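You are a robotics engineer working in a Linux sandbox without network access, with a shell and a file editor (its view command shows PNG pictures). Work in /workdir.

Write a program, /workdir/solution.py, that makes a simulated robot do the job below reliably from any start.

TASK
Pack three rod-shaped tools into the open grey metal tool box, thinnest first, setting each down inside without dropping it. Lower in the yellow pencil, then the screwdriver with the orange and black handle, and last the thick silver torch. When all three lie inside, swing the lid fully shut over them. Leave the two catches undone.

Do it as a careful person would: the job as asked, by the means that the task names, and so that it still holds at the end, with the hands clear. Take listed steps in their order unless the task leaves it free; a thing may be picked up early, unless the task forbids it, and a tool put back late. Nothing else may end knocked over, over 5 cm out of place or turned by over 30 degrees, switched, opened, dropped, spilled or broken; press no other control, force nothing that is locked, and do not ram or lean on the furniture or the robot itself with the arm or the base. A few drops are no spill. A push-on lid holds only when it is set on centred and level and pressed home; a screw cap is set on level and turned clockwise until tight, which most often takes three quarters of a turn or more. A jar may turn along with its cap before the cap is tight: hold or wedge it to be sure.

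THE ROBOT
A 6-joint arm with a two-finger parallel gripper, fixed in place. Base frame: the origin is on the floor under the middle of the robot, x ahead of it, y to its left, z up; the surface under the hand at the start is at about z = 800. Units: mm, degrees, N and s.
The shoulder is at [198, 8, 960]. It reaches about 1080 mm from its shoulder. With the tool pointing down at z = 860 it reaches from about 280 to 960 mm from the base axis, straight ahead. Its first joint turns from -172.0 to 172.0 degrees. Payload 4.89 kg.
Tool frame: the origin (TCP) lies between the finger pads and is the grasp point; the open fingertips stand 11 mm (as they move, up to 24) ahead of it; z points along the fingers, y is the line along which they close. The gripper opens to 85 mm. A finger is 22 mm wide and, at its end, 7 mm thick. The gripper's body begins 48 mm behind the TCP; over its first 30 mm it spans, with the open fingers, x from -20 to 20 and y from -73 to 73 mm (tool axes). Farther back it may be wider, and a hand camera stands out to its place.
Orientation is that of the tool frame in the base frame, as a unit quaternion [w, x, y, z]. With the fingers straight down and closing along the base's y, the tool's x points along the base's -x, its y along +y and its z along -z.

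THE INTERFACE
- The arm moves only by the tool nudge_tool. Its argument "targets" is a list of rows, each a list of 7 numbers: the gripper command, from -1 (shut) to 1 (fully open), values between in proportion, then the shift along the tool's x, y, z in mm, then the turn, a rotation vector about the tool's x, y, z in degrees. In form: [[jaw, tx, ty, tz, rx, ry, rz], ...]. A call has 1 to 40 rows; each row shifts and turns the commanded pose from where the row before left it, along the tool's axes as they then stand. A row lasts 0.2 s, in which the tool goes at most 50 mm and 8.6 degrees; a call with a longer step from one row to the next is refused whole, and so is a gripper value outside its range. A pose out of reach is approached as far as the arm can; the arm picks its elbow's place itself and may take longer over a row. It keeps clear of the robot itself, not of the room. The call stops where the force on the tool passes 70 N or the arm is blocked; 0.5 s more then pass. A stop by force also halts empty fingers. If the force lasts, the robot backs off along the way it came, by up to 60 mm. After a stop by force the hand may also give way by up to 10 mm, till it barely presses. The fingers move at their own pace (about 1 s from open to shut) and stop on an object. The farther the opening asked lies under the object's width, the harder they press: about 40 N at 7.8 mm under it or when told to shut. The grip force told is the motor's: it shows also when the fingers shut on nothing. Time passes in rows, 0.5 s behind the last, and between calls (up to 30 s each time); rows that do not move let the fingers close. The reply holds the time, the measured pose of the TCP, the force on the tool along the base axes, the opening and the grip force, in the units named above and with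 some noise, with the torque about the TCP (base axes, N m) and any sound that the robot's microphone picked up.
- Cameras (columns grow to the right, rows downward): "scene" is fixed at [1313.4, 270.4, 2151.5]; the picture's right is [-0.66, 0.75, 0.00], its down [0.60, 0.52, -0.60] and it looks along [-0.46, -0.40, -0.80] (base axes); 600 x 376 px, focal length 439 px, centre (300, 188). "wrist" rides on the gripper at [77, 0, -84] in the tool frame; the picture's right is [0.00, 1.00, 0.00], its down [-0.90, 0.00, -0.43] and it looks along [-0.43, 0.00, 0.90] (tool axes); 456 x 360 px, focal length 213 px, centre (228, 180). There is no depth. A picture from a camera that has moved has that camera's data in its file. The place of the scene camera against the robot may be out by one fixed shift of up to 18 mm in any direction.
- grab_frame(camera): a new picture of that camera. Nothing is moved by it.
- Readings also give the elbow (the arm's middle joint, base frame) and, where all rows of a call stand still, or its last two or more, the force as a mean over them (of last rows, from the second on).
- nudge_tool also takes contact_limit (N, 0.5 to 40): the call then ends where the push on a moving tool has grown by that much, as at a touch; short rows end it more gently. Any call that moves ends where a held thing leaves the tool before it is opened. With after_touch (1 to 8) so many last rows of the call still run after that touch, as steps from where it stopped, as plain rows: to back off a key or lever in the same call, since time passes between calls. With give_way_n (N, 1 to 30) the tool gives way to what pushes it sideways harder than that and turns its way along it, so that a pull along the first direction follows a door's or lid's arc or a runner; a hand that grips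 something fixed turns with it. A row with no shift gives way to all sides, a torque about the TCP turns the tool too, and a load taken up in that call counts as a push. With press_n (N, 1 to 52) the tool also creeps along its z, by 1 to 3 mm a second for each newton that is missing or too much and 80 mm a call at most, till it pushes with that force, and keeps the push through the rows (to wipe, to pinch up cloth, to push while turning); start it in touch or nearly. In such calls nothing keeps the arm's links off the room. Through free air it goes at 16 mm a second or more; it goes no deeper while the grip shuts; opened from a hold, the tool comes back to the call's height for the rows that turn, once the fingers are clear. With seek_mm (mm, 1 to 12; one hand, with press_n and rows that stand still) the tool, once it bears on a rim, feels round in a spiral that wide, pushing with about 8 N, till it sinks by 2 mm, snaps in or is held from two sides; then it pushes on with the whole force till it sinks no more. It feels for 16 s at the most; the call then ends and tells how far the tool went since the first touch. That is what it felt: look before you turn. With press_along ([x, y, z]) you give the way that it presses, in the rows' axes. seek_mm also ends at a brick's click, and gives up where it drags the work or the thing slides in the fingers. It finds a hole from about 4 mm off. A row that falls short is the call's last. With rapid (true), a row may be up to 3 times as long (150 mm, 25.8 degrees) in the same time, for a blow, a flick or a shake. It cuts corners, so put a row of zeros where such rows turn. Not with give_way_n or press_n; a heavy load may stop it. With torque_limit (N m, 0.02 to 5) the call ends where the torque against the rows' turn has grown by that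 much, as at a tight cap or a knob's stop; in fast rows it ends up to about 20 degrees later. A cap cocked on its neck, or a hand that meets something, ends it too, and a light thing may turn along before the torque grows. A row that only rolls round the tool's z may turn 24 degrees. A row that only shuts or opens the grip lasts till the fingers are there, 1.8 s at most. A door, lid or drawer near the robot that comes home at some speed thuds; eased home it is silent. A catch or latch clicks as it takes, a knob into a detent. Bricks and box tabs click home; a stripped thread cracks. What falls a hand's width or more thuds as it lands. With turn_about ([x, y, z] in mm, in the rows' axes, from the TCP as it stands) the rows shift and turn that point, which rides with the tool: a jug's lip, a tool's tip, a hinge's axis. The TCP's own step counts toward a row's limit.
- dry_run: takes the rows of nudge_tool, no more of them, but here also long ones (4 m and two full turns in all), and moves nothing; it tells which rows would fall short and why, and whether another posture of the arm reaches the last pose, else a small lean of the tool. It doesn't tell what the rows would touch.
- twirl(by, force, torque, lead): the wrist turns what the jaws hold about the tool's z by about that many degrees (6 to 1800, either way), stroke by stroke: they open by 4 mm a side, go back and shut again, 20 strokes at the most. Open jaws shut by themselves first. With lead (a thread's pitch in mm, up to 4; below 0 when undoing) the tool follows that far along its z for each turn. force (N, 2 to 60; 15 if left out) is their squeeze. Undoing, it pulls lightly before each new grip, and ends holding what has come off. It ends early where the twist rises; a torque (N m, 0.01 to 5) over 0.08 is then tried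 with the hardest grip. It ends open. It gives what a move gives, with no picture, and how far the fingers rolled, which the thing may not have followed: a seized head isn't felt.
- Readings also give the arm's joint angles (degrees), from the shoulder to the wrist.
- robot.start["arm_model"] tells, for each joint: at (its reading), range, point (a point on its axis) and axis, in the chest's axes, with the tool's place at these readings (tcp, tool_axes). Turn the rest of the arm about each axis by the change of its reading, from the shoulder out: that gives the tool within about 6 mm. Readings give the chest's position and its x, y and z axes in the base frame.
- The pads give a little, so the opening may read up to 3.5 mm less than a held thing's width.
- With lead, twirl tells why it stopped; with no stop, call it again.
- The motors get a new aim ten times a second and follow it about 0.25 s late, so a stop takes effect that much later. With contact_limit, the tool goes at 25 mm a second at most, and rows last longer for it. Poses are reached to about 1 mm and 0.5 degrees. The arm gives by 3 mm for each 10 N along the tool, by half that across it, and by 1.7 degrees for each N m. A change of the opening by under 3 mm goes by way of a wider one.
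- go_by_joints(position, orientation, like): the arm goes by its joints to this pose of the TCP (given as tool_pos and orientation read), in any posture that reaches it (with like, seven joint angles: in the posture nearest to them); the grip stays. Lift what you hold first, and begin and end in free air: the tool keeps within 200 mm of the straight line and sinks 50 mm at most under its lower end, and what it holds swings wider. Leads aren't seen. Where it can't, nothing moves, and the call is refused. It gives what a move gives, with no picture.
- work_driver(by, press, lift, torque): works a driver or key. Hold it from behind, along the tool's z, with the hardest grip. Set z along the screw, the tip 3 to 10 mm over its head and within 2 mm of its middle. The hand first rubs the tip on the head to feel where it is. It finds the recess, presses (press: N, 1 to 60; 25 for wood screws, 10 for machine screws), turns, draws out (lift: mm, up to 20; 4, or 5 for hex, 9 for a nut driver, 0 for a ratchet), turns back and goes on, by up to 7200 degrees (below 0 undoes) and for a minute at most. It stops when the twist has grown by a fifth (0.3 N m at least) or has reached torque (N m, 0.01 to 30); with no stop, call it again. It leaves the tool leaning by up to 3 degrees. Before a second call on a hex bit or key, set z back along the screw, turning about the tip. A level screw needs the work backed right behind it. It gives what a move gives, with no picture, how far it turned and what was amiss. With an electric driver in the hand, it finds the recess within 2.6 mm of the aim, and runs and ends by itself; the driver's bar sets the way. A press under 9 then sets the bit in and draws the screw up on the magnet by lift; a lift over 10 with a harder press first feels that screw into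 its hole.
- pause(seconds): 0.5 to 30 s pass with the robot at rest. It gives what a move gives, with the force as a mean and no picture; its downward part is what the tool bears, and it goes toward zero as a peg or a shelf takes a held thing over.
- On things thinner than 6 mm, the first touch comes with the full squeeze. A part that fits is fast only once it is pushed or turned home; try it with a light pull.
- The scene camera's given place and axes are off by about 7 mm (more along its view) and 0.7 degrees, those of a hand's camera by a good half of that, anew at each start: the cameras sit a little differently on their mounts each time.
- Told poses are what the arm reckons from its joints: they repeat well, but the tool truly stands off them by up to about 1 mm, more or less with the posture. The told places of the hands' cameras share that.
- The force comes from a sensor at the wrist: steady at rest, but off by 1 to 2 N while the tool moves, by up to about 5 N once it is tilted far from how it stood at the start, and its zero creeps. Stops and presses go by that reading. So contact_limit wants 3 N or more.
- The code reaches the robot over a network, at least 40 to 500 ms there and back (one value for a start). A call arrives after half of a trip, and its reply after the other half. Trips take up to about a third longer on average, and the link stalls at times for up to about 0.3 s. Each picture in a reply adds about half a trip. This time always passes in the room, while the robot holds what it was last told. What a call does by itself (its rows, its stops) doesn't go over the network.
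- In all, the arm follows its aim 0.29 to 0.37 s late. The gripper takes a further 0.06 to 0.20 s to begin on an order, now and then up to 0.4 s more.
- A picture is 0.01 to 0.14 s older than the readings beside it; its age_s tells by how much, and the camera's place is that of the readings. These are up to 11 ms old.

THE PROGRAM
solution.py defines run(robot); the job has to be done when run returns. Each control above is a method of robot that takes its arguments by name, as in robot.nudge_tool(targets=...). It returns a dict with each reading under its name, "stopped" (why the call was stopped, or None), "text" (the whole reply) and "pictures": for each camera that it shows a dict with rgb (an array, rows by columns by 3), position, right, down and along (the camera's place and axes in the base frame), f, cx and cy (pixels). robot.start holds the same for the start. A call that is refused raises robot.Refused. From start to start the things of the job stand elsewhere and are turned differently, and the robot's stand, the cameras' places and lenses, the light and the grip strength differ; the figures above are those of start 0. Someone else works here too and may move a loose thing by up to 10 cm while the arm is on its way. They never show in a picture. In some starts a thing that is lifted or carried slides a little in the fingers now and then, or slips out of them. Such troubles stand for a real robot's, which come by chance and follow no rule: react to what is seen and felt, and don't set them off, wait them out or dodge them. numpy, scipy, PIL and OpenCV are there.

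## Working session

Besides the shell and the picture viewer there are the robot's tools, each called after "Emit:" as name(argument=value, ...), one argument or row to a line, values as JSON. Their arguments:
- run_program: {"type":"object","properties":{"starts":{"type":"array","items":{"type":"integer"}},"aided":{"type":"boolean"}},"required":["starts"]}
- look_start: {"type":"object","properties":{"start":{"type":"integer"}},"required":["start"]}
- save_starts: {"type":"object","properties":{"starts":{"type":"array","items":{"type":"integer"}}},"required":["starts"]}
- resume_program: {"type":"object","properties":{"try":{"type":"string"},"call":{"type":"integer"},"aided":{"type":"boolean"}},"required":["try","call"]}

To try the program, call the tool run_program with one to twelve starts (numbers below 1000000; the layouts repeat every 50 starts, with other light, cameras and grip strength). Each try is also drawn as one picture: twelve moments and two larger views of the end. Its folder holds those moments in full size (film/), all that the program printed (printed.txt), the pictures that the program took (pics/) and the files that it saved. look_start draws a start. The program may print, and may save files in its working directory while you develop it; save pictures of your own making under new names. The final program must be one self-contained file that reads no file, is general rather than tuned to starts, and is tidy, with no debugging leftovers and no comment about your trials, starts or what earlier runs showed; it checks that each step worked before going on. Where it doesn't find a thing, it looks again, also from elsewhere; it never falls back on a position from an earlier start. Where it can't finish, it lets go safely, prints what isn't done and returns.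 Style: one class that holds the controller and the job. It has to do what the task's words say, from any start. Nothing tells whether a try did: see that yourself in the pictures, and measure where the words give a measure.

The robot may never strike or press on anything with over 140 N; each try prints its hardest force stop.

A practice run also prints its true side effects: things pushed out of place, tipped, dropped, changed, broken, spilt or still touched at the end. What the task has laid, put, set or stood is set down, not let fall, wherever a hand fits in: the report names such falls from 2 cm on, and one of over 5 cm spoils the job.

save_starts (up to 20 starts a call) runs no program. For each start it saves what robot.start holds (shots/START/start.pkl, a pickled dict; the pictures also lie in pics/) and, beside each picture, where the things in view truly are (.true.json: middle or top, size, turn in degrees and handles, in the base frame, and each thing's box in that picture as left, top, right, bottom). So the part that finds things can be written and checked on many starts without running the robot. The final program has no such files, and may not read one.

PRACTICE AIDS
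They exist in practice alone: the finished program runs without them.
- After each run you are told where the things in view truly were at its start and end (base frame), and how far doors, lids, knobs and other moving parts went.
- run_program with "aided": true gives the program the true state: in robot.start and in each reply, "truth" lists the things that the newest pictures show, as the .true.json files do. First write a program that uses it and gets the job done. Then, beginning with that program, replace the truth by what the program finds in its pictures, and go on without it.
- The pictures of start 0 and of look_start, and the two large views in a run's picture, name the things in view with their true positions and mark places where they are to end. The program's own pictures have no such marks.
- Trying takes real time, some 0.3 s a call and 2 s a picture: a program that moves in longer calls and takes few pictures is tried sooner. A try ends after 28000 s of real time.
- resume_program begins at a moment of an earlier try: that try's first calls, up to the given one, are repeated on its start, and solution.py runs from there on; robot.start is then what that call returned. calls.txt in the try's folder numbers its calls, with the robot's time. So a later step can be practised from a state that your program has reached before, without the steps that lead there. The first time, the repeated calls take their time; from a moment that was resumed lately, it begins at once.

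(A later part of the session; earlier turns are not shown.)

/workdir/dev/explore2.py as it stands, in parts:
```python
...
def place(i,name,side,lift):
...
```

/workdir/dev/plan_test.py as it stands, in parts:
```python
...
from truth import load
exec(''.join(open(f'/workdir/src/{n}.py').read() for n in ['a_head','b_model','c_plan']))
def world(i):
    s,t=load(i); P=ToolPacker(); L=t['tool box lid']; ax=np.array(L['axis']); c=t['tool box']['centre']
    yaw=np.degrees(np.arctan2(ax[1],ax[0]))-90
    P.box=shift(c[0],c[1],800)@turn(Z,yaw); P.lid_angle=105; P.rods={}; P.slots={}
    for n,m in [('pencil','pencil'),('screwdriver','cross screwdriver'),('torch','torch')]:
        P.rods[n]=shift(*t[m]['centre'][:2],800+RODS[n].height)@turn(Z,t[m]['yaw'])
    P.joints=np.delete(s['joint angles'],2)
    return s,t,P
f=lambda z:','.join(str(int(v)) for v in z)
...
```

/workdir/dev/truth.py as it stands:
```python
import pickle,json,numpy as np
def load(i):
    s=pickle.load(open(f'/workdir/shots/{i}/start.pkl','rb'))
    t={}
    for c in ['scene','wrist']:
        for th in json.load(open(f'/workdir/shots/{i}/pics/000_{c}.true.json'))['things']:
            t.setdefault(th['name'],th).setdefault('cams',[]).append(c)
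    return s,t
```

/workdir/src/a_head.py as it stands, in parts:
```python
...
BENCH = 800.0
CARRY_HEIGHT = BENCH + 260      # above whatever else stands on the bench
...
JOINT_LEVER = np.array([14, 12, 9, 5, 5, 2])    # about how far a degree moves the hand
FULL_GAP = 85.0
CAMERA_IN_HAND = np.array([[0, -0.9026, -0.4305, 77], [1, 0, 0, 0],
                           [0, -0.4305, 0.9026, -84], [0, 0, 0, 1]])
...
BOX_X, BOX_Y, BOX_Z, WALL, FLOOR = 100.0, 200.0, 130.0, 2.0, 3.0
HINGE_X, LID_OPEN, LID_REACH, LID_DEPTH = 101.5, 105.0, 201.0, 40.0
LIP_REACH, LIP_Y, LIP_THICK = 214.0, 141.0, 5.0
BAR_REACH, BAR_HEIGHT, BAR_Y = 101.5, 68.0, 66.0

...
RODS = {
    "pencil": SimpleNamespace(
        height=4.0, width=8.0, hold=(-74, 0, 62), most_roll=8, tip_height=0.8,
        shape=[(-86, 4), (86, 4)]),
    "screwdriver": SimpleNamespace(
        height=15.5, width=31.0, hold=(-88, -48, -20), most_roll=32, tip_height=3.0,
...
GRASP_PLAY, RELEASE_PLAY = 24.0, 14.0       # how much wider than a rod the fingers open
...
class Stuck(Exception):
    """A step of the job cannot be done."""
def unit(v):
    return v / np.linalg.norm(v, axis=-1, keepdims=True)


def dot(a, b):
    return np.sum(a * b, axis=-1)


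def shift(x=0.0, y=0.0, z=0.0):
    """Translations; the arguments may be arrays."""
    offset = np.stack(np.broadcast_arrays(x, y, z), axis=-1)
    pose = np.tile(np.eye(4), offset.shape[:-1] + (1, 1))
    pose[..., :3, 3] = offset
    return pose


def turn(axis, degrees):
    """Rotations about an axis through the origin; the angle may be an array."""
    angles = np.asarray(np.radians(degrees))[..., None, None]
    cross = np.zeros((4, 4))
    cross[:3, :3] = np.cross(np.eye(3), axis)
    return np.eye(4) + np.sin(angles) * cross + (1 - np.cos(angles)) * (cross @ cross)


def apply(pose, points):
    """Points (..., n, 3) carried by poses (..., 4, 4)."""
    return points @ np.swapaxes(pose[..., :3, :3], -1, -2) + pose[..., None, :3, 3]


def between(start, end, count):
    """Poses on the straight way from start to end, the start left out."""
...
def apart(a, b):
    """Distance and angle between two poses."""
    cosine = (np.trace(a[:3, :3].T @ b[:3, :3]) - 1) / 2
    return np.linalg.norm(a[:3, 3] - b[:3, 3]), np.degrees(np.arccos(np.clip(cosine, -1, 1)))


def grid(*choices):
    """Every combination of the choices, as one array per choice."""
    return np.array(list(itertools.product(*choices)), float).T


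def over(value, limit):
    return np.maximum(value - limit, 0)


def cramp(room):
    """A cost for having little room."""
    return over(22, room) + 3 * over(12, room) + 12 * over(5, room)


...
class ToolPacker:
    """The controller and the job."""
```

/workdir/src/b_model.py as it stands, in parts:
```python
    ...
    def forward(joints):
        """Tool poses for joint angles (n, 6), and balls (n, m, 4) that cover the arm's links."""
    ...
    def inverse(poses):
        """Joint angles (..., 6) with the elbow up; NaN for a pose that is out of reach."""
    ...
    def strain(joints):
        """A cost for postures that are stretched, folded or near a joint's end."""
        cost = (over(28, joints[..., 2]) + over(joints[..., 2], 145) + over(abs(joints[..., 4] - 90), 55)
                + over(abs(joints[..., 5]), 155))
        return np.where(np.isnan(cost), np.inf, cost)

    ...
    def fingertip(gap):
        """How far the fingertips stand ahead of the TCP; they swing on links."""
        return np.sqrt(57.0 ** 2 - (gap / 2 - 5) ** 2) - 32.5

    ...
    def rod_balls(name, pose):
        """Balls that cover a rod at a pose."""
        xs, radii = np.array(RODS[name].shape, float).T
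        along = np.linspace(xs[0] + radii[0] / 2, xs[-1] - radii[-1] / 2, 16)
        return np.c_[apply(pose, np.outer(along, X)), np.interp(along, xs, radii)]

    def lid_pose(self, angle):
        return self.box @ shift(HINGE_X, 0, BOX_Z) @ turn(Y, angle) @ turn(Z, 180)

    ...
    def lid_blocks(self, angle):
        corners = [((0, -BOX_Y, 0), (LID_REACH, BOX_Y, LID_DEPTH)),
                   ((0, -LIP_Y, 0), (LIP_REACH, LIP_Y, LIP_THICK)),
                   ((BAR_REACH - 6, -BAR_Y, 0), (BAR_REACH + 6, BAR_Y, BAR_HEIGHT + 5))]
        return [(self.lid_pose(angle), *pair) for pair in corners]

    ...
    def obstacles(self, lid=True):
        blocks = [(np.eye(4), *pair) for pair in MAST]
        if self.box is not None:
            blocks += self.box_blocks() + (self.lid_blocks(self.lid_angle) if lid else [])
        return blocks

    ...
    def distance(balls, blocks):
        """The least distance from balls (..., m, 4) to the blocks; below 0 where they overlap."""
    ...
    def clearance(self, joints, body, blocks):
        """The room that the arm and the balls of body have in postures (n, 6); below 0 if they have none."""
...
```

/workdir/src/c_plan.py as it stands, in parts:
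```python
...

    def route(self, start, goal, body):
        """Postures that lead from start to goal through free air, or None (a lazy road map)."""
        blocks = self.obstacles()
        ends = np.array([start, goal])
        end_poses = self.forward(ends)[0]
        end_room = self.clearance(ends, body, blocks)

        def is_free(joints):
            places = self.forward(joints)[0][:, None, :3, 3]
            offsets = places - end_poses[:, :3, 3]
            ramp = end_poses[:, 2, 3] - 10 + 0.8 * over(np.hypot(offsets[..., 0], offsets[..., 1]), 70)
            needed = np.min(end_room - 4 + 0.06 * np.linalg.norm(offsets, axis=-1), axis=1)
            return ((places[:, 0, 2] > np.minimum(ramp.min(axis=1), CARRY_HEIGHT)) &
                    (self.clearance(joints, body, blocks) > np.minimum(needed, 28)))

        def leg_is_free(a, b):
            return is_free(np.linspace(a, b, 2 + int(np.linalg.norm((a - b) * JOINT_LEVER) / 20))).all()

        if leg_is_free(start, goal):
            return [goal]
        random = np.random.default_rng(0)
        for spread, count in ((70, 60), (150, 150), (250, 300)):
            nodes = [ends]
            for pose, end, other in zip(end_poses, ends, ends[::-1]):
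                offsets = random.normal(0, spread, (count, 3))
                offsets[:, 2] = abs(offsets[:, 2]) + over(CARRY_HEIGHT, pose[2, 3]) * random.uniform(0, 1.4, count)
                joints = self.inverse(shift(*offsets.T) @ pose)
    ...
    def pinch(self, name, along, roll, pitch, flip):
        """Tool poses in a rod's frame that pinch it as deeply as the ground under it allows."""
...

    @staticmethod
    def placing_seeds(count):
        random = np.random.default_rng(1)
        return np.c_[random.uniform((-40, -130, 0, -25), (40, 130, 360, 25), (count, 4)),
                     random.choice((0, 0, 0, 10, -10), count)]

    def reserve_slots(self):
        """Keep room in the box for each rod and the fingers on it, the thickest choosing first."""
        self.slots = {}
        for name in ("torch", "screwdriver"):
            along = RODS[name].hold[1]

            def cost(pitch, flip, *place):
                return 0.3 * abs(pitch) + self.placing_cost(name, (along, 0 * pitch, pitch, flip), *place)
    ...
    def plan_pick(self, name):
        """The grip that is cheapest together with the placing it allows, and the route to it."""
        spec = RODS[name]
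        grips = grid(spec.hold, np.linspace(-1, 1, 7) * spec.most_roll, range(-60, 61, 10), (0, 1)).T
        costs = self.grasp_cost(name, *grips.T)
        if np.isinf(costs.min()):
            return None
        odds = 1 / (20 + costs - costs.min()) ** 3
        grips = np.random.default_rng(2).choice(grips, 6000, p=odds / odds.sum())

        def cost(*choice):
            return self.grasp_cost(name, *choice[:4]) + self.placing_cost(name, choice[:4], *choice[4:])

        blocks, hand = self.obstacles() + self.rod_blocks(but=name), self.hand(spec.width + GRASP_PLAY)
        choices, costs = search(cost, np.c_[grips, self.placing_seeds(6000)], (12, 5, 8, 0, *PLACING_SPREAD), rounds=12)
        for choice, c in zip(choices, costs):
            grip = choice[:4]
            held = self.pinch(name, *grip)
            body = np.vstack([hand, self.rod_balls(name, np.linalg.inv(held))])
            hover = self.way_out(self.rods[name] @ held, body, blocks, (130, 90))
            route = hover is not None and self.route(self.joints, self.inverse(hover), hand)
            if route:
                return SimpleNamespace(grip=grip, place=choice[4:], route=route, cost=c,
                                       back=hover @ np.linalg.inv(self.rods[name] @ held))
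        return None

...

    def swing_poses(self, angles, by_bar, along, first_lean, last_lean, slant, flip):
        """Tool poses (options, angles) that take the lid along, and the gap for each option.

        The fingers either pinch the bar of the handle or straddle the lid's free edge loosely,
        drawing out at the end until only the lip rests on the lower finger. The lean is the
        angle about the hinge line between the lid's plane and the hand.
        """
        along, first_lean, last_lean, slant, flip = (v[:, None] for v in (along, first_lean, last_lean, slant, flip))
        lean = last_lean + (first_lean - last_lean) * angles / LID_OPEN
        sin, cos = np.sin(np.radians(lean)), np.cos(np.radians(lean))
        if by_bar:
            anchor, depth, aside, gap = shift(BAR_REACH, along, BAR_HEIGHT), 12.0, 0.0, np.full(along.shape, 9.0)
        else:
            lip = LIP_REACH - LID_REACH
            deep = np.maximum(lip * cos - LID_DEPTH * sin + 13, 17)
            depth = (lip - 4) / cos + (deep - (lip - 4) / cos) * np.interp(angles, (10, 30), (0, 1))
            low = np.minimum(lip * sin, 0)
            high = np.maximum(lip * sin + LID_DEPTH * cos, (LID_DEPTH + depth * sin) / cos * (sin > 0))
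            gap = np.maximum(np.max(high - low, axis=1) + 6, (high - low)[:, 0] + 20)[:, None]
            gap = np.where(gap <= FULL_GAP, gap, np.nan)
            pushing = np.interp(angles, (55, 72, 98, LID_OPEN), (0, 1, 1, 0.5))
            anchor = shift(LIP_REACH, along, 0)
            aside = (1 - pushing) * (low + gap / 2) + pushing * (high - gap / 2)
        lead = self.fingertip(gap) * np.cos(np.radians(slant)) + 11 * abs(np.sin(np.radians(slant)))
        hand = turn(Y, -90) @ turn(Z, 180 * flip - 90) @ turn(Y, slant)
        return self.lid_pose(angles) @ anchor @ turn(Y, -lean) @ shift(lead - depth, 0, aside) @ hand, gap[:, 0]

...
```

```bash
cd /workdir; python3 - <<'E'
s=open('src/c_plan.py').read()
a=s.index('    def swing_poses')
s=s[:a]+'''    def swing_poses(self, angles, style, along, first_lean, last_lean, slant, flip):
        """Tool poses and finger gaps (options, angles) that take the lid along.

        "bar": the fingers pinch the bar of the handle. "fork": they straddle the lid's free edge
        loosely and draw out at the end until only the lip rests on the lower finger. "lip": they
        pinch the lip, for a lid at arm's length, and turn into a fork once it tips over.
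        The lean is the angle about the hinge line between the lid's plane and the hand.
        """
        along, first_lean, last_lean, slant, flip = (v[:, None] for v in (along, first_lean, last_lean, slant, flip))
        lean = last_lean + (first_lean - last_lean) * angles / LID_OPEN
        sin, cos = np.sin(np.radians(lean)), np.cos(np.radians(lean))
        if style == "bar":
            anchor, depth, aside = shift(BAR_REACH, along, BAR_HEIGHT), 12.0, 0.0
            gap = np.full(lean.shape, BAR_THICK)
        else:
            anchor, lip = shift(LIP_REACH, along, 0), LIP_REACH - LID_REACH
            low = np.minimum((lip + WALL) * sin, 0)
            deep = 17 if style == "lip" else np.maximum(lip * cos - LID_DEPTH * sin + 13, 17)
            depth = (lip - 4) / cos + (deep - (lip - 4) / cos) * np.interp(angles, (10, 30), (0, 1))
            high = np.maximum(lip * sin + LID_DEPTH * cos, (LID_DEPTH + depth * sin) / cos * (sin > 0))
            gap = np.maximum(np.max(high - low, axis=1) + 6, (high - low)[:, 0] + 20)[:, None] + 0 * lean
            gap[gap > FULL_GAP] = np.nan
            pushing = np.interp(angles, (55, 72, 98, LID_OPEN), (0, 1, 1, 0.5))
            if style == "lip":
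                gap += (LIP_THICK * cos - low - gap) * np.interp(angles, (LID_TIPS - 12, LID_TIPS), (0, 1))
                gap[(lean > -20) & (angles >= LID_TIPS)] = np.nan
                pushing = 0
            aside = (1 - pushing) * (low + gap / 2) + pushing * (high - gap / 2)
        lead = self.fingertip(gap) * np.cos(np.radians(slant)) + 11 * abs(np.sin(np.radians(slant)))
        hand = turn(Y, -90) @ turn(Z, 180 * flip - 90) @ turn(Y, slant)
        return self.lid_pose(angles) @ anchor @ turn(Y, -lean) @ shift(lead - depth, 0, aside) @ hand, gap

    def lid_swings(self):
        """Ways to swing the lid shut, cheapest first: (style, option)."""
        angles = self.lid_angle * np.array([1, 1, 0.91, 0.81, 0.69, 0.56, 0.43, 0.29, 0.17, 0.09, 0, 0])
        clear_of_lid = shift(0, 0, -LID_APPROACH * np.r_[1, np.zeros(len(angles) - 2), 1])
        slants, places, found = range(-60, 61, 15), (-110, -55, 0, 55, 110), []
        styles = {"fork": grid(places, (-55, -45, -30, -15, 0, 20), (15, 25, 35, 45), slants, (0, 1)),
                  "lip": grid(places, (-85, -78, -70, -60), (15, 20, 25, 35), slants, (0, 1)),
                  "bar": grid((-30, 0, 30), (40, 50, 60, 75, 90), (50, 60, 75, 90, 105, 120), slants, (0, 1))}
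        for style, options in styles.items():
            along, first_lean, last_lean, slant, _ = options
            poses, gaps = self.swing_poses(angles, style, *options)
            joints = self.inverse(poses @ clear_of_lid)
            smooth = np.flatnonzero(np.all(abs(np.diff(joints, axis=1)) < 45, axis=(1, 2)))
            cost = 0.25 * abs(slant) + 0.02 * abs(along) + self.strain(joints).max(axis=1) + 15 * (style != "fork")
            if style == "bar":
                cost += 0.2 * abs(last_lean - first_lean) + 0.5 * over(55, np.minimum(first_lean, last_lean))
            else:
                cost += 0.4 * over(-first_lean, 30) + 0.4 * over(last_lean, 30)
            for i in smooth[np.argsort(cost[smooth])[:150]]:
                room = min(self.clearance(joints[i, k, None], self.hand(gaps[i, k], fingers=False),
                                          self.obstacles(lid=False) + self.lid_blocks(angle))[0]
                           for k, angle in enumerate(angles))
                wrists = self.forward(joints[i])[1][:, 16:]
                lowest = np.min(wrists[..., 2] - wrists[..., 3])
                if room > 3:
                    found.append((cost[i] + cramp(room + 4) + 0.3 * over(CARRY_HEIGHT - 20, lowest), style, options[:, i, None], room, lowest))
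        return sorted(found, key=lambda swing: swing[0])

    def plan_look(self, marks, distance, unlike=None):
        """A route to where the hand's camera sees the marks from about that distance.

        unlike is a tool pose from which the hand should be well turned.
        """
        lean_x, lean_y, spin, farther = grid(*[range(-45, 46, 9)] * 2, range(0, 360, 20), (0.85, 1, 1.2, 1.5))
        eyes = (shift(*marks.mean(axis=0)) @ turn(X, lean_x) @ turn(Y, lean_y) @ shift(0, 0, distance * farther)
                @ turn(Z, spin) @ turn(X, 180 - 16))
        poses = eyes @ np.linalg.inv(CAMERA_IN_HAND)
        joints = self.inverse(poses)
        seen = apply(np.linalg.inv(eyes), marks)
        across, down = seen[..., 0] / seen[..., 2], seen[..., 1] / seen[..., 2]
        outside = over(abs(across), 0.85) + over(down, 0.1) + over(-0.72, down)
        hidden = self.hidden(eyes[:, None, :3, 3], marks, self.obstacles())
        cost = (0.5 * np.hypot(lean_x, lean_y) + 40 * abs(farther - 1) + 200 * outside.mean(axis=1)
                + 100 * hidden.mean(axis=1) + 0.5 * self.strain(joints) + 2 * over(BENCH + 170, poses[:, 2, 3])
                + 0.006 * np.linalg.norm(np.nan_to_num(joints - self.joints) * JOINT_LEVER, axis=1))
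        if unlike is not None:
            cost += 30 * over(poses[:, :3, 1] @ unlike[:3, 1], -0.3)
        best = np.argsort(cost)[:600]
        cost = cost[best] + cramp(self.clearance(joints[best], self.hand(FULL_GAP), self.obstacles()) - 20)
        for i in np.argsort(cost)[:min(6, np.sum(cost < 200))]:
            route = self.route(joints[best[i]], self.hand(self.gap))
            if route:
                return route
        return None

'''
s=s.replace("def route(self, start, goal, body):","def route(self, goal, body):").replace('"""Postures that lead from start to goal through free air','"""Postures that lead the arm to the goal posture through free air')
s=s.replace("ends = np.array([start, goal])","ends = np.array([self.joints, goal])").replace("if leg_is_free(start, goal):","if leg_is_free(*ends):")
s=s.replace("self.route(self.joints, ","self.route(")
open('src/c_plan.py','w').write(s)

s=open('src/b_model.py').read()
s=s.replace('''    @staticmethod
    def carried(''','''    @staticmethod
    def hidden(eyes, points, blocks):
        """Whether blocks stand between the eyes and the points."""
        covered = False
        for pose, low, high in blocks:
            start, end = ((v - pose[:3, 3]) @ pose[:3, :3] for v in (eyes, points))
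            a, b = ((corner - start) / (end - start + 1e-9) for corner in (low, high))
            enter, leave = np.minimum(a, b).max(axis=-1), np.maximum(a, b).min(axis=-1)
            covered = covered | (np.maximum(enter, 0) < np.minimum(leave, 1 - 4 / np.linalg.norm(end - start, axis=-1)))
        return covered

    @staticmethod
    def carried(''')
open('src/b_model.py','w').write(s)
s=open('src/a_head.py').read()
s=s.replace("BAR_REACH, BAR_HEIGHT, BAR_Y = 101.5, 68.0, 66.0","""BAR_REACH, BAR_HEIGHT, BAR_Y, BAR_THICK = 101.5, 68.0, 66.0, 9.0
LID_TIPS = 56.0                 # from here on the lid comes down by its own weight
LID_APPROACH = 55.0""")
s=s.replace("tip_height=0.8","tip_height=1.0")
s=s.replace("FULL_GAP = 85.0","FULL_GAP = 85.0\nSURVEY = [(q1, -4, 74, 62, 90, 0) for q1 in (-78, -25, 28)]")
open('src/a_head.py','w').write(s)
E
cat > dev/lid_test.py <<'E'
from plan_test import *
def one(i):
    s,t,P=world(i); t0=time.time(); sw=P.lid_swings(); out=f'{i:2d}'
    for m in ('fork','lip','bar'):
        w=next((w for w in sw if w[1]==m),None)
        out+=' || '+(('*' if w is sw[0] else '')+f'{f(w[2][:,0])} r{w[3]:.0f} z{w[4]:.0f} c{w[0]:.0f}' if w else '-')
    return out+f' {time.time()-t0:.0f}s'
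from multiprocessing import Pool
for o in Pool(2).imap(one,map(int,sys.argv[1:]) if len(sys.argv)>1 else range(50)): print(o,flush=True)
E
cd dev; OMP_NUM_THREADS=1 python3 lid_test.py; python3 - <<'E'
from plan_test import *
for q in [(-25,-4,74,62,90,0),(-25,-10,75,75,90,0),(-25,0,60,65,90,0),(-25,0,65,85,90,180)]:
    p=ToolPacker.forward(np.array([q],float))[0][0]; c=p@CAMERA_IN_HAND
    out=[]
    for v in (-180,0,30,120):
        d=c[:3,:3]@np.array([0,v/213,1]); g=c[:3,3]+d*(800-c[2,3])/d[2]; out.append((int(np.hypot(*g[:2])),int(np.degrees(np.arctan2(g[1],g[0])))))
    print(p[:3,3].round(),c[:3,3].round(),out)
E
```

```text
 0 || *55,-45,45,0,1 r14 z1009 c27 || 0,-70,35,0,1 r30 z966 c55 || - 3s
 1 || *0,-30,35,0,0 r23 z1041 c2 || 0,-70,35,0,0 r30 z1041 c33 || - 3s
 2 || *0,-15,45,30,1 r20 z1051 c14 || 0,-60,25,45,1 r20 z983 c60 || -30,40,50,0,1 r17 z1046 c26 5s
 3 || - || - || *30,40,75,0,1 r17 z1024 c36 2s
 4 || *0,-30,35,0,1 r23 z1042 c2 || 0,-70,35,0,1 r30 z1042 c33 || 30,50,50,30,0 r25 z1049 c27 5s
 5 || *-55,-15,45,-15,0 r27 z1066 c11 || 0,-70,35,30,1 r29 z1027 c44 || 0,40,60,0,0 r17 z1077 c27 5s
 6 || *0,-15,45,0,1 r27 z1055 c6 || 0,-70,35,0,1 r30 z1023 c38 || 0,50,50,30,0 r25 z1046 c25 5s
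 7 || *0,-30,35,0,1 r23 z1042 c2 || 0,-70,35,0,1 r30 z1042 c33 || 0,50,50,-15,1 r27 z1063 c21 5s
 8 || - || - || *30,40,75,0,0 r17 z1048 c32 2s
 9 || - || *0,-70,35,0,0 r30 z966 c55 || - 2s
10 || *0,-15,35,0,1 r30 z1042 c2 || 0,-70,35,0,1 r30 z1042 c33 || 30,50,50,15,0 r27 z1063 c22 5s
11 || -110,-15,45,-60,0 r3 z994 c68 || - || *30,40,50,-30,1 r17 z1027 c38 4s
12 || *55,-30,45,15,0 r19 z1002 c24 || 0,-70,35,0,0 r30 z972 c53 || - 3s
13 || *55,-45,35,0,1 r17 z1036 c12 || 0,-70,35,0,1 r30 z1038 c34 || 30,50,75,45,0 r21 z1039 c51 4s
14 || *55,-30,45,15,0 r19 z1002 c24 || 0,-70,35,0,0 r30 z972 c53 || - 3s
15 || *-55,20,35,-15,0 r23 z1041 c7 || -55,-70,35,15,1 r24 z1039 c38 || 0,40,50,0,0 r17 z1095 c25 5s
16 || - || *-55,-70,35,0,1 r30 z974 c55 || - 2s
17 || *0,-55,45,0,1 r12 z1016 c29 || 0,-70,35,0,0 r30 z973 c53 || - 3s
18 || *-55,20,35,-15,0 r23 z1041 c7 || -55,-70,35,15,1 r24 z1039 c38 || -30,50,50,0,0 r26 z1065 c27 5s
19 || *0,-15,35,0,0 r30 z1042 c2 || 0,-70,35,0,0 r30 z1042 c33 || -30,50,50,-15,0 r27 z1063 c28 5s
20 || *0,20,45,30,0 r21 z1051 c14 || 55,-70,35,45,0 r10 z1007 c63 || 30,50,50,30,1 r25 z1054 c26 5s
21 || *0,-15,45,30,1 r20 z1051 c14 || -55,-70,35,30,1 r17 z1027 c46 || 0,40,60,0,0 r17 z1069 c27 5s
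22 || *-55,-15,45,15,1 r27 z1066 c11 || 0,-70,35,-30,0 r22 z1027 c48 || -30,40,60,0,0 r17 z1093 c28 5s
23 || *0,20,35,-15,0 r31 z1041 c6 || 0,-70,35,15,1 r31 z1039 c37 || 0,40,50,0,0 r17 z1100 c25 5s
24 || *0,-30,45,0,0 r19 z1047 c6 || 0,-70,35,15,0 r31 z1039 c38 || - 4s
25 || - || *-55,-78,35,0,1 r29 z971 c58 || - 2s
26 || *55,-45,35,0,1 r17 z1042 c10 || 0,-70,35,0,1 r30 z1042 c34 || 0,50,60,-45,1 r21 z1029 c52 4s
27 || *0,0,35,0,0 r30 z1042 c2 || 0,-70,35,0,0 r30 z1042 c33 || 0,50,50,15,0 r27 z1063 c23 5s
28 || *0,20,35,30,1 r29 z1029 c13 || 0,-70,35,-30,0 r22 z1027 c48 || 0,40,50,-15,0 r18 z1048 c28 5s
29 || *0,-30,45,0,1 r19 z1058 c7 || 0,-70,35,0,1 r30 z1025 c38 || 30,50,60,45,0 r21 z1029 c46 5s
30 || *0,-30,35,0,0 r23 z1042 c2 || 0,-70,35,0,1 r30 z1042 c33 || -30,50,50,0,0 r26 z1065 c22 5s
31 || *55,-30,35,0,1 r23 z1042 c3 || 0,-70,35,0,1 r30 z1042 c33 || 30,40,50,30,0 r17 z1053 c36 5s
32 || *0,-30,35,0,0 r23 z1042 c2 || 0,-70,35,0,0 r30 z1042 c33 || -30,50,50,0,0 r26 z1065 c21 5s
33 || *55,-30,35,0,1 r23 z1042 c3 || 0,-70,35,0,1 r30 z1042 c33 || 30,50,50,30,0 r25 z1052 c31 5s
34 || *55,-30,45,0,0 r19 z1010 c17 || 0,-70,35,0,1 r30 z967 c55 || - 3s
35 || *0,-30,45,0,0 r19 z1009 c15 || 0,-70,35,0,0 r30 z967 c55 || - 3s
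36 || *-55,-45,45,0,1 r14 z1031 c20 || 55,-70,35,0,1 r30 z997 c47 || - 3s
37 || - || *-55,-70,35,0,1 r30 z979 c52 || - 2s
38 || - || - || *-30,40,60,15,1 r18 z1084 c35 3s
39 || *55,-45,35,0,1 r17 z1039 c10 || 0,-70,35,0,1 r30 z1041 c33 || 0,50,75,45,0 r21 z1039 c51 4s
40 || *0,20,35,0,0 r30 z1044 c2 || 0,-70,35,0,1 r30 z1042 c33 || 0,50,50,0,0 r26 z1065 c23 5s
41 || *0,0,35,0,0 r30 z1042 c2 || 0,-70,35,0,1 r30 z1042 c33 || 0,50,50,0,0 r26 z1065 c23 5s
42 || *0,0,35,0,1 r30 z1042 c2 || 0,-70,35,0,1 r30 z1042 c33 || 0,50,50,-15,1 r27 z1063 c21 5s
43 || *0,0,35,0,0 r30 z1042 c2 || 0,-70,35,0,0 r30 z1042 c33 || 0,50,50,0,0 r26 z1065 c22 5s
44 || *55,-30,45,-15,1 r19 z1042 c11 || 55,-70,35,-15,1 r24 z1003 c49 || - 3s
45 || *-110,-55,45,-15,0 r12 z1003 c46 || 0,-70,35,0,0 r30 z981 c51 || - 2s
46 || *55,-30,45,0,1 r19 z1056 c7 || 0,-70,35,0,1 r30 z1025 c38 || 30,50,60,-45,1 r21 z1029 c46 4s
47 || *0,0,35,0,1 r30 z1042 c2 || 0,-70,35,0,1 r30 z1042 c33 || 0,50,50,-30,1 r25 z1049 c25 5s
48 || *0,-15,35,0,0 r30 z1042 c2 || 0,-70,35,0,0 r30 z1042 c33 || 0,50,50,0,0 r26 z1065 c21 5s
49 || - || - || *0,40,60,15,1 r18 z1055 c36 2s
[ 483.  -49. 1264.] [ 424.  -22. 1358.] [(226, 19), (591, -9), (679, -11), (1003, -15)]
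[ 499.  -57. 1323.] [ 417.  -19. 1393.] [(372, 0), (824, -13), (961, -15), (1658, -19)]
[ 534.  -73. 1349.] [ 458.  -38. 1426.] [(360, 1), (814, -13), (942, -15), (1517, -18)]
[ 599. -103. 1357.] [ 638. -122. 1463.] [(1100, -16), (588, -9), (496, -6), (231, 18)]
```

```bash
cd /workdir; cat > src/d_move.py <<'E'
    # ------------------------------------------------------------------ moving

    def read(self, reply):
        """Take over the readings of a reply."""
        self.pose = shift(*reply["tool_pos"])
        self.pose[:3, :3] = Rotation.from_quat(reply["orientation"], scalar_first=True).as_matrix()
        self.joints = np.delete(reply["joint angles"], 2)
        self.opening = reply["finger_gap"]

    def move(self, poses, step=45.0, gaps=None, **limits):
        """Go through the poses in rows of at most step mm. Tells whether nothing stopped the arm."""
        rows, last = [], self.pose
        for pose, gap in zip(poses, [self.gap] * len(poses) if gaps is None else gaps):
            length, angle = apart(last, pose)
            rows += [(part, gap) for part in between(last, pose, 1 + int(max(length / step, angle / 7.5)))]
            last = pose
        while rows:
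            targets, last = [], self.pose
            for pose, self.gap in rows[:40]:
                change = np.linalg.inv(last) @ pose
                swing = Rotation.from_matrix(change[:3, :3]).as_rotvec(degrees=True)
                targets.append([2 * self.gap / FULL_GAP - 1, *change[:3, 3], *swing])
                last = pose
            reply = self.robot.nudge_tool(targets=np.array(targets).tolist(), **limits)
            self.read(reply)
            if reply["stopped"] or apart(self.pose, last)[0] > 12:
                return False
            rows = rows[40:]
        return True

    def set_gap(self, gap):
        if gap != self.gap:
            self.gap = gap
            self.read(self.robot.nudge_tool(targets=[[float(2 * gap / FULL_GAP - 1)] + [0] * 6]))

    def travel(self, route, step=45.0):
        """Follow a route of postures, each leg straight in the joints' angles."""
        poses = []
        for start, end in itertools.pairwise([self.joints, *route]):
            fine = self.forward(np.linspace(start, end, 400))[0]
            pace = np.cumsum([max(length / step, angle / 7.5) for length, angle in map(apart, fine, fine[1:])])
            count = 1 + int(pace[-1] / 0.93)
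            poses += list(fine[1:][np.searchsorted(pace, np.arange(1, count) * pace[-1] / count)]) + [fine[-1]]
        return self.move(poses, step)

E
cat > src/f_job.py <<'E'
    # ------------------------------------------------------------------ the job

    def look_at(self, marks, distance, unlike=None):
        """A picture of the marks from the hand's camera, or None if the arm cannot get there."""
        route = self.plan_look(np.reshape(marks, (-1, 3)), distance, unlike)
        if not route or not self.travel(route):
            return None
        self.set_gap(FULL_GAP)
        return self.snap("wrist")

    def survey(self):
        """Pictures of the whole bench, from the fixed camera and from the hand held high."""
        views = [self.snap("scene")]
        for posture in SURVEY if self.joints[0] < SURVEY[1][0] else SURVEY[::-1]:
            route = self.route(np.array(posture, float), self.hand(self.gap))
            if route and self.travel(route):
                self.set_gap(FULL_GAP)
                views.append(self.snap("wrist"))
        return views + [self.snap("scene")]

    def box_marks(self):
        rim = apply(self.box, grid((-BOX_X, BOX_X), (-BOX_Y, BOX_Y), (BOX_Z + 4,)).T)
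        return np.vstack([rim, apply(self.lid_pose(self.lid_angle), grid((LID_REACH,), (-BOX_Y, BOX_Y), (0,)).T)])

    def measure_box(self):
        """Measure the box from two sides, which also shows how the hand's camera is mounted."""
        for _ in range(3):
            if self.box is not None:
                views = [self.look_at(self.box_marks(), 380)]
                views.append(self.look_at(self.box_marks(), 380, unlike=self.pose))
                if self.find_box([view for view in views if view], calibrate=True):
                    return
            self.find_box(self.survey())
        raise Stuck("the tool box was not found")

    def locate(self, name):
        """Find a rod by a close look: where it was last seen, or else wherever it may be."""
        def guesses():
            if name in self.rods:
                yield self.rods[name][:3, 3]
            yield from (pose[:3, 3] for pose in self.rod_candidates(name, self.survey())[:3])
            yield from apply(self.box, np.array(HIDING_PLACES, float))

        for guess in guesses():
            for _ in range(2):
                view = self.look_at(guess + np.array([(70, 0, 0), (-70, 0, 0), (0, 70, 0), (0, -70, 0), (0, 0, 0)]), 270)
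                pose = self.find_rod(name, view) if view else None
                if pose is None:
                    break
                self.rods[name] = pose
                if np.linalg.norm(pose[:3, 3] - guess) < 130:
                    return
                guess = pose[:3, 3]
        raise Stuck(f"the {name} was not found")

    def is_inside(self, name):
        ends = apply(np.linalg.inv(self.box), self.rod_balls(name, self.rods[name])[:, :3])
        return np.all(abs(ends) < (BOX_X + 3, BOX_Y + 3, BOX_Z / 2))

    def holds(self, name):
        return self.gap == 0 and 0.3 * RODS[name].width < self.opening < RODS[name].width + 8

    def pick_up(self, name):
        """Grip a rod and lift it. Returns the plan that was followed, or None."""
        pick = self.plan_pick(name)
        if pick is None:
            raise Stuck(f"the {name} is out of reach")
        gap = RODS[name].width + GRASP_PLAY
        self.set_gap(min(self.gap, gap))
        if not self.travel(pick.route):
            return None
        self.set_gap(gap)
        pick.hover = self.pose
        for part, tolerance in ((0.3, 15), (0.0, 6)):
            seen = self.find_rod(name, self.snap("wrist"), near=self.rods[name])
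            if seen is None or self.mismatch(name, seen, self.rods[name]) > tolerance:
                break
            self.rods[name] = seen
            pick.pose = shift(*(part * pick.back[:3, 3])) @ seen @ self.pinch(name, *pick.grip)
            if not self.move([pick.pose], step=12, contact_limit=10) and apart(self.pose, pick.pose)[0] > 3:
                break
        else:
            self.set_gap(0.0)
            if self.holds(name):
                self.move([shift(*(0.25 * pick.back[:3, 3])) @ pick.pose], step=8)
                self.move([pick.hover], step=20)
            if self.holds(name):
                return pick
            self.set_gap(gap)
        self.move([pick.hover], step=20)
        return None

    def set_down(self, name, pose, hover, short=6.0):
        """Lower the held rod until it bears on the ground, let go and draw back. Tells whether it did."""
        way = unit(pose[:3, 3] - self.pose[:3, 3])
        self.move([pose, shift(0, 0, -3) @ pose], step=12, contact_limit=12)
        arrived = dot(pose[:3, 3] - self.pose[:3, 3], way) < short
        if arrived:
            self.move([shift(0, 0, 1.0) @ self.pose])
            self.set_gap(RODS[name].width + RELEASE_PLAY)
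        self.move([hover], step=15)
        return arrived

    def lay_in(self, name, pick):
        """Carry the held rod over the box and set it down inside."""
        for short in (8, 16, 28):
            placing = self.plan_placing(name, pick)
            if placing is None or not self.travel(placing.route, step=35) or not self.holds(name):
                break
            if self.box_moved(self.snap("wrist")):
                continue
            if self.set_down(name, placing.pose, placing.hover, short):
                self.rods[name] = placing.rod
                return
        if self.holds(name):
            route = self.route(self.inverse(pick.hover), self.hand(self.opening))
            if route and self.travel(route, step=35):
                self.set_down(name, pick.pose, pick.hover, np.inf)

    def pack(self, name):
        self.slots.pop(name, None)
        for _ in range(8):
            self.locate(name)
            if self.is_inside(name):
                return
            pick = self.pick_up(name)
            if pick:
                self.lay_in(name, pick)
        raise Stuck(f"the {name} could not be laid in the box")

    def swing_lid(self):
        """Take the lid along its arc and ease it home."""
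        angles = np.r_[np.arange(self.lid_angle, 8, -2.5), np.arange(8, -0.6, -1)]
        for _, style, option, *_ in self.lid_swings()[:12]:
            poses, gaps = (v[0] for v in self.swing_poses(angles, style, *option))
            wide = gaps[0] if style == "fork" else gaps[0] + 20
            route = self.route(self.inverse(poses[0] @ shift(0, 0, -LID_APPROACH)), self.hand(max(wide, self.gap)))
            if route:
                break
        else:
            raise Stuck("the lid is out of reach")
        if not self.travel(route):
            return
        self.set_gap(wide)
        if self.move([poses[0]], step=10, contact_limit=8):
            if style != "fork":
                gaps = gaps - 5 * (np.ones_like(gaps) if style == "bar" else angles >= LID_TIPS)
                self.set_gap(gaps[0])
            if self.move(poses[1:], gaps=gaps[1:], contact_limit=25):
                self.lid_angle = 0.0
                if style != "bar":
                    self.move([shift(0, 0, -4) @ poses[-1]], contact_limit=8)
        self.set_gap(max(self.gap, wide))
        self.move([self.pose @ shift(0, 0, -LID_APPROACH)], step=12)

    def shut_lid(self):
        for _ in range(4):
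            self.measure_box()
            if self.lid_angle < 2:
                return
            self.swing_lid()
        raise Stuck("the lid did not shut")

    def do_job(self):
        steps = [f"{name} into the box" for name in RODS] + ["shut the lid"]
        try:
            views = self.survey()
            self.find_box(views)
            self.measure_box()
            for name in RODS:
                self.rods.update((name, pose) for pose in self.rod_candidates(name, views)[:1])
            self.reserve_slots()
            for name in RODS:
                self.pack(name)
                steps.pop(0)
            self.shut_lid()
            print("The three tools lie in the box and its lid is shut.")
        except (Stuck, self.robot.Refused) as trouble:
            print(f"Stopped: {trouble}. Not done: {', '.join(steps)}.")


def run(robot):
    ToolPacker(robot).do_job()
E
python3 - <<'E'
s=open('/workdir/src/a_head.py').read()
s=s.replace('''    """The controller and the job."""
''','''    """The controller and the job."""

    def __init__(self, robot):
        self.robot = robot
        self.gap = FULL_GAP         # the opening that the fingers were last told
        self.mount = np.zeros(6)    # how the hand's camera sits against its told place
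        self.box, self.lid_angle = None, LID_OPEN
        self.rods, self.slots = {}, {}
        self.read(robot.start)

''')
s=s.replace("(q1, -4, 74, 62, 90, 0)","(q1, -8, 58, 52, 90, 0)")
s=s.replace('''LID_APPROACH = 55.0''','''LID_APPROACH = 55.0
HIDING_PLACES = [(0, 0, 10), (200, -130, 10), (200, 130, 10), (0, 300, 10), (0, -300, 10), (-220, 0, 10)]''')
open('/workdir/src/a_head.py','w').write(s)
s=open('/workdir/dev/plan_test.py').read()
s=s.replace("['a_head','b_model','c_plan']","['a_head','b_model','c_plan','d_move']").replace("P=ToolPacker();","P=ToolPacker(SimpleNamespace(start=s));")
open('/workdir/dev/plan_test.py','w').write(s)
E
cat > dev/aided.py <<'E'


import pickle, time, sys
class Logged:
    def __init__(s, robot):
        s.r = robot; s.start = robot.start; s.Refused = robot.Refused; s.t = 0; s.n = 0
    def nudge_tool(s, **kw):
        o = s.r.nudge_tool(**kw); s.t = o['time_s']; s.n += 1; s.last = o
        extra = [l for l in o['text'].split('\n') if 'heard' in l]
        s.log(f"  nudge#{s.n} rows{len(kw['targets'])} lim{kw.get('contact_limit')} -> {np.round(o['tool_pos'],1)} F{np.round(o['force'],1)} T{np.round(o['ft_torque'],2)} gap{o['finger_gap']} {o['stopped'] or ''} {extra or ''}", bool(o['stopped'] or extra))
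        return o
    def grab_frame(s, **kw):
        s.n += 1; s.frame = s.r.grab_frame(**kw); return s.frame
    def pause(s, **kw):
        s.n += 1; return s.r.pause(**kw)
    def log(s, text, loud=True):
        open('log.txt', 'a').write(f'{s.t:6.1f} {text}\n')
        if loud: print(f'{s.t:.0f} {text}'[:230])

NAMES = {'pencil': 'pencil', 'screwdriver': 'cross screwdriver', 'torch': 'torch'}
class Aided(ToolPacker):
    shots = []
    def snap(s, camera):
        o = s.robot.grab_frame(camera=camera); p = o['pictures'][camera]
        truth = {t['name']: t for t in o.get('truth', [])}
        tag = '/'.join(sys._getframe(k).f_code.co_name for k in (2, 1))
        s.shots.append(dict(pic=p, truth=truth, camera=camera, tool=s.pose, joints=s.joints, gap=s.gap, opening=s.opening, tag=tag, doing=s.doing))
        return SimpleNamespace(truth=truth)
    doing = None
    def pack(s, name):
        s.doing = name; super().pack(name); s.doing = None
    def find_box(s, views, calibrate=False):
        for v in views:
            if 'tool box' in v.truth and 'tool box lid' in v.truth:
                L = v.truth['tool box lid']; ax = L['axis']; a = np.degrees(np.arctan2(ax[1], ax[0])) - 90
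                a += 0.5 * ((v.truth['tool box']['yaw'] - a + 90) % 180 - 90)
                s.box = shift(*v.truth['tool box']['centre'][:2], BENCH) @ turn(Z, a); s.lid_angle = L['now']
                s.robot.log(f'box {s.box[:2,3]} {a:.1f} lid {s.lid_angle}')
                return True
        return False
    def box_moved(s, view):
        t = view.truth.get(NAMES[s.doing])
        if t:
            ex = s.pose @ np.linalg.inv(s.pinch(s.doing, *s.last_pick.grip))
            s.robot.log(f"inhand err {np.round((np.array(t['centre'])-ex[:3,3])@s.pose[:3,:3],1)} tilt {t['tilt']} ex {np.degrees(np.arcsin(ex[2,0])):.0f}")
        old = s.box; s.find_box([view]); return apart(old, s.box)[0] > 4
    def find_rod(s, name, view, near=None):
        t = view.truth.get(NAMES[name])
        if t is None: return None
        pose = shift(*t['centre'][:2], t['centre'][2] - (3 if name == 'torch' else 0)) @ turn(Z, t['yaw'])
        return pose
    def rod_candidates(s, name, views):
        return [p for p in (s.find_rod(name, v) for v in views) if p is not None]
    def mismatch(s, name, a, b):
        return np.linalg.norm(s.rod_balls(name, a) - s.rod_balls(name, b), axis=1).max()
    def plan_pick(s, name):
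        p = s.last_pick = super().plan_pick(name)
        s.robot.log(f'pick {name} ' + (f'{p.grip.round()} {p.place.round()} c{p.cost:.0f}' if p else 'none')); return p
    def plan_placing(s, name, pick):
        p = super().plan_placing(name, pick)
        s.robot.log(f'place ' + (f'{p.place.round()} {p.pose[:3,3].round(1)} settle{p.settle:.0f} c{p.cost:.0f}' if p else 'none')); return p
    def lid_swings(s):
        w = super().lid_swings()
        if STYLE: w = sorted(w, key=lambda k: k[1] != STYLE)
        s.robot.log(f'swing {w[0][1]} {w[0][2][:,0]}' if w else 'no swing'); return w

STYLE = None
def run(robot):
    t0 = time.time()
    try:
        Aided(Logged(robot)).do_job()
    finally:
        pickle.dump(Aided.shots, open('shots.pkl', 'wb')); print(f'real {time.time()-t0:.0f}s')
E
cat src/a_head.py src/b_model.py src/c_plan.py src/d_move.py src/f_job.py dev/aided.py > solution.py; python3 -c "import solution"; cd dev; python3 - <<'E'
from plan_test import *
for q in SURVEY:
    p=ToolPacker.forward(np.array([q],float))[0][0]; c=p@CAMERA_IN_HAND
    out=[]
    for v in (-180,0,30,120):
        d=c[:3,:3]@np.array([0,v/213,1]); g=c[:3,3]+d*(800-c[2,3])/d[2]; out.append((int(np.hypot(*g[:2])),int(np.degrees(np.arctan2(g[1],g[0])))))
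    print(p[:3,3].round(),c[:3,3].round(),out)
E
```

```text
[ 264. -314. 1394.] [ 247. -236. 1476.] [(232, -21), (662, -61), (788, -63), (1332, -69)]
[ 433.  -26. 1394.] [ 361.    7. 1476.] [(234, 17), (694, -11), (821, -13), (1369, -18)]
[ 306.  282. 1394.] [ 235.  245. 1476.] [(200, 59), (682, 36), (811, 35), (1363, 32)]
```

```bash
cd /workdir; sed -i 's/(q1, -8, 58, 52, 90, 0) for q1 in (-78, -25, 28)/(q1, -8, 58, 58, 90, 0) for q1 in (-68, -14, 40)/' src/a_head.py; cat > dev/build.sh <<'E'
#!/bin/bash
cd /workdir
case $1 in
 aided) cat src/a_head.py src/b_model.py src/c_plan.py src/d_move.py src/f_job.py dev/aided.py > solution.py;;
 dev) cat src/a_head.py src/b_model.py src/c_plan.py src/d_move.py src/e_see.py src/f_job.py dev/logged.py > solution.py;;
 final) cat src/a_head.py src/b_model.py src/c_plan.py src/d_move.py src/e_see.py src/f_job.py > solution.py;;
esac
python3 -c "import solution"
E
chmod +x dev/build.sh; dev/build.sh aided
```

```text
(no output)
```

Emit:
run_program(
  starts=[6],
  aided=true,
)

```text
start 6: the program ran to its end; ended at 251 s after 97 calls; force stops 0; side effects: none; picture: runs/009_start6/film.png
truly, at the start (base frame, mm): pencil middle [452.0, 296.0, 804.0], turned -32.0 degrees; tool box middle [630.0, -52.0, 866.0], turned -67.0 degrees; cross screwdriver middle [423.0, -375.0, 815.0], turned 49.0 degrees; torch middle [378.0, 677.0, 822.0], turned -119.0 degrees; tool box lid middle [694.0, -198.0, 1025.0], turned to 105.0 degrees (shut 0.0, open 105.0)
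truly, at the end (base frame, mm): tool box middle [630.0, -52.0, 866.0], turned -67.0 degrees; tool box lid middle [628.0, -47.0, 962.0], turned to -0.0 degrees (shut 0.0, open 105.0); right tool box catch middle [477.0, 25.0, 891.0], turned to 80.0 degrees (shut 0.0, open 80.0); left tool box catch middle [679.0, 112.0, 891.0], turned to 80.0 degrees (shut 0.0, open 80.0)
truly, parts that move: tool box lid turns from 0 (shut) to 105 (open) degrees: 105 at the start, -0 to 105 on the way, -0 at the end; left tool box catch turns from 0 (shut) to 80 (open) degrees: 80 at the start, 80 to 80 on the way, 80 at the end; right tool box catch turns from 0 (shut) to 80 (open) degrees: 80 at the start, 80 to 80 on the way, 80 at the end; gauge plunger slides from 0 (shut) to 40 (open) mm: -0 at the start, -0 to -0 on the way, -0 at the end
8 box [630. -52.] -66.8 lid 105.0
18 box [630. -52.] -66.8 lid 105.0
24 pick pencil [ 53.   1. -13.   1.] [ 21. -97. 246.   3.  -0.] c22
43 place [   0. -133.   29.   -4.    0.] [ 546.6 -132.   830.4] settle0 c6
48 inhand err [ 0.1  0.8 -0.2] tilt 11 ex 0
48 box [630. -52.] -66.8 lid 105.0
75 pick screwdriver [-48.  -1.  -1.   0.] [-14.  79. 238.   0.  -0.] c1
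95 place [-18.  76. 238.  -0.   0.] [740.2 -12.8 830. ] settle0 c0
105 inhand err [ 0.3 -0.6  0.3] tilt 0 ex -0
105 box [630. -52.] -66.8 lid 105.0
129 pick torch [-11.  -0.  -0.   0.] [  6. -52. 228.  -0.   0.] c0
148 pick torch [-11.  -0.   0.   0.] [  9.   7. 233.   0.   0.] c0
168 place [  4. -17. 221.   0.   0.] [625.3 -66.6 830.9] settle0 c0
175 inhand err [ 0.8 -0.9 -3.4] tilt 1 ex -0
175 box [630. -52.] -66.8 lid 105.0
206 box [630. -52.] -66.8 lid 105.0
206 swing fork [  0. -15.  45.   0.   1.]
250 box [630. -52.] -66.8 lid -0.0
The three tools lie in the box and its lid is shut.
real 144s
```

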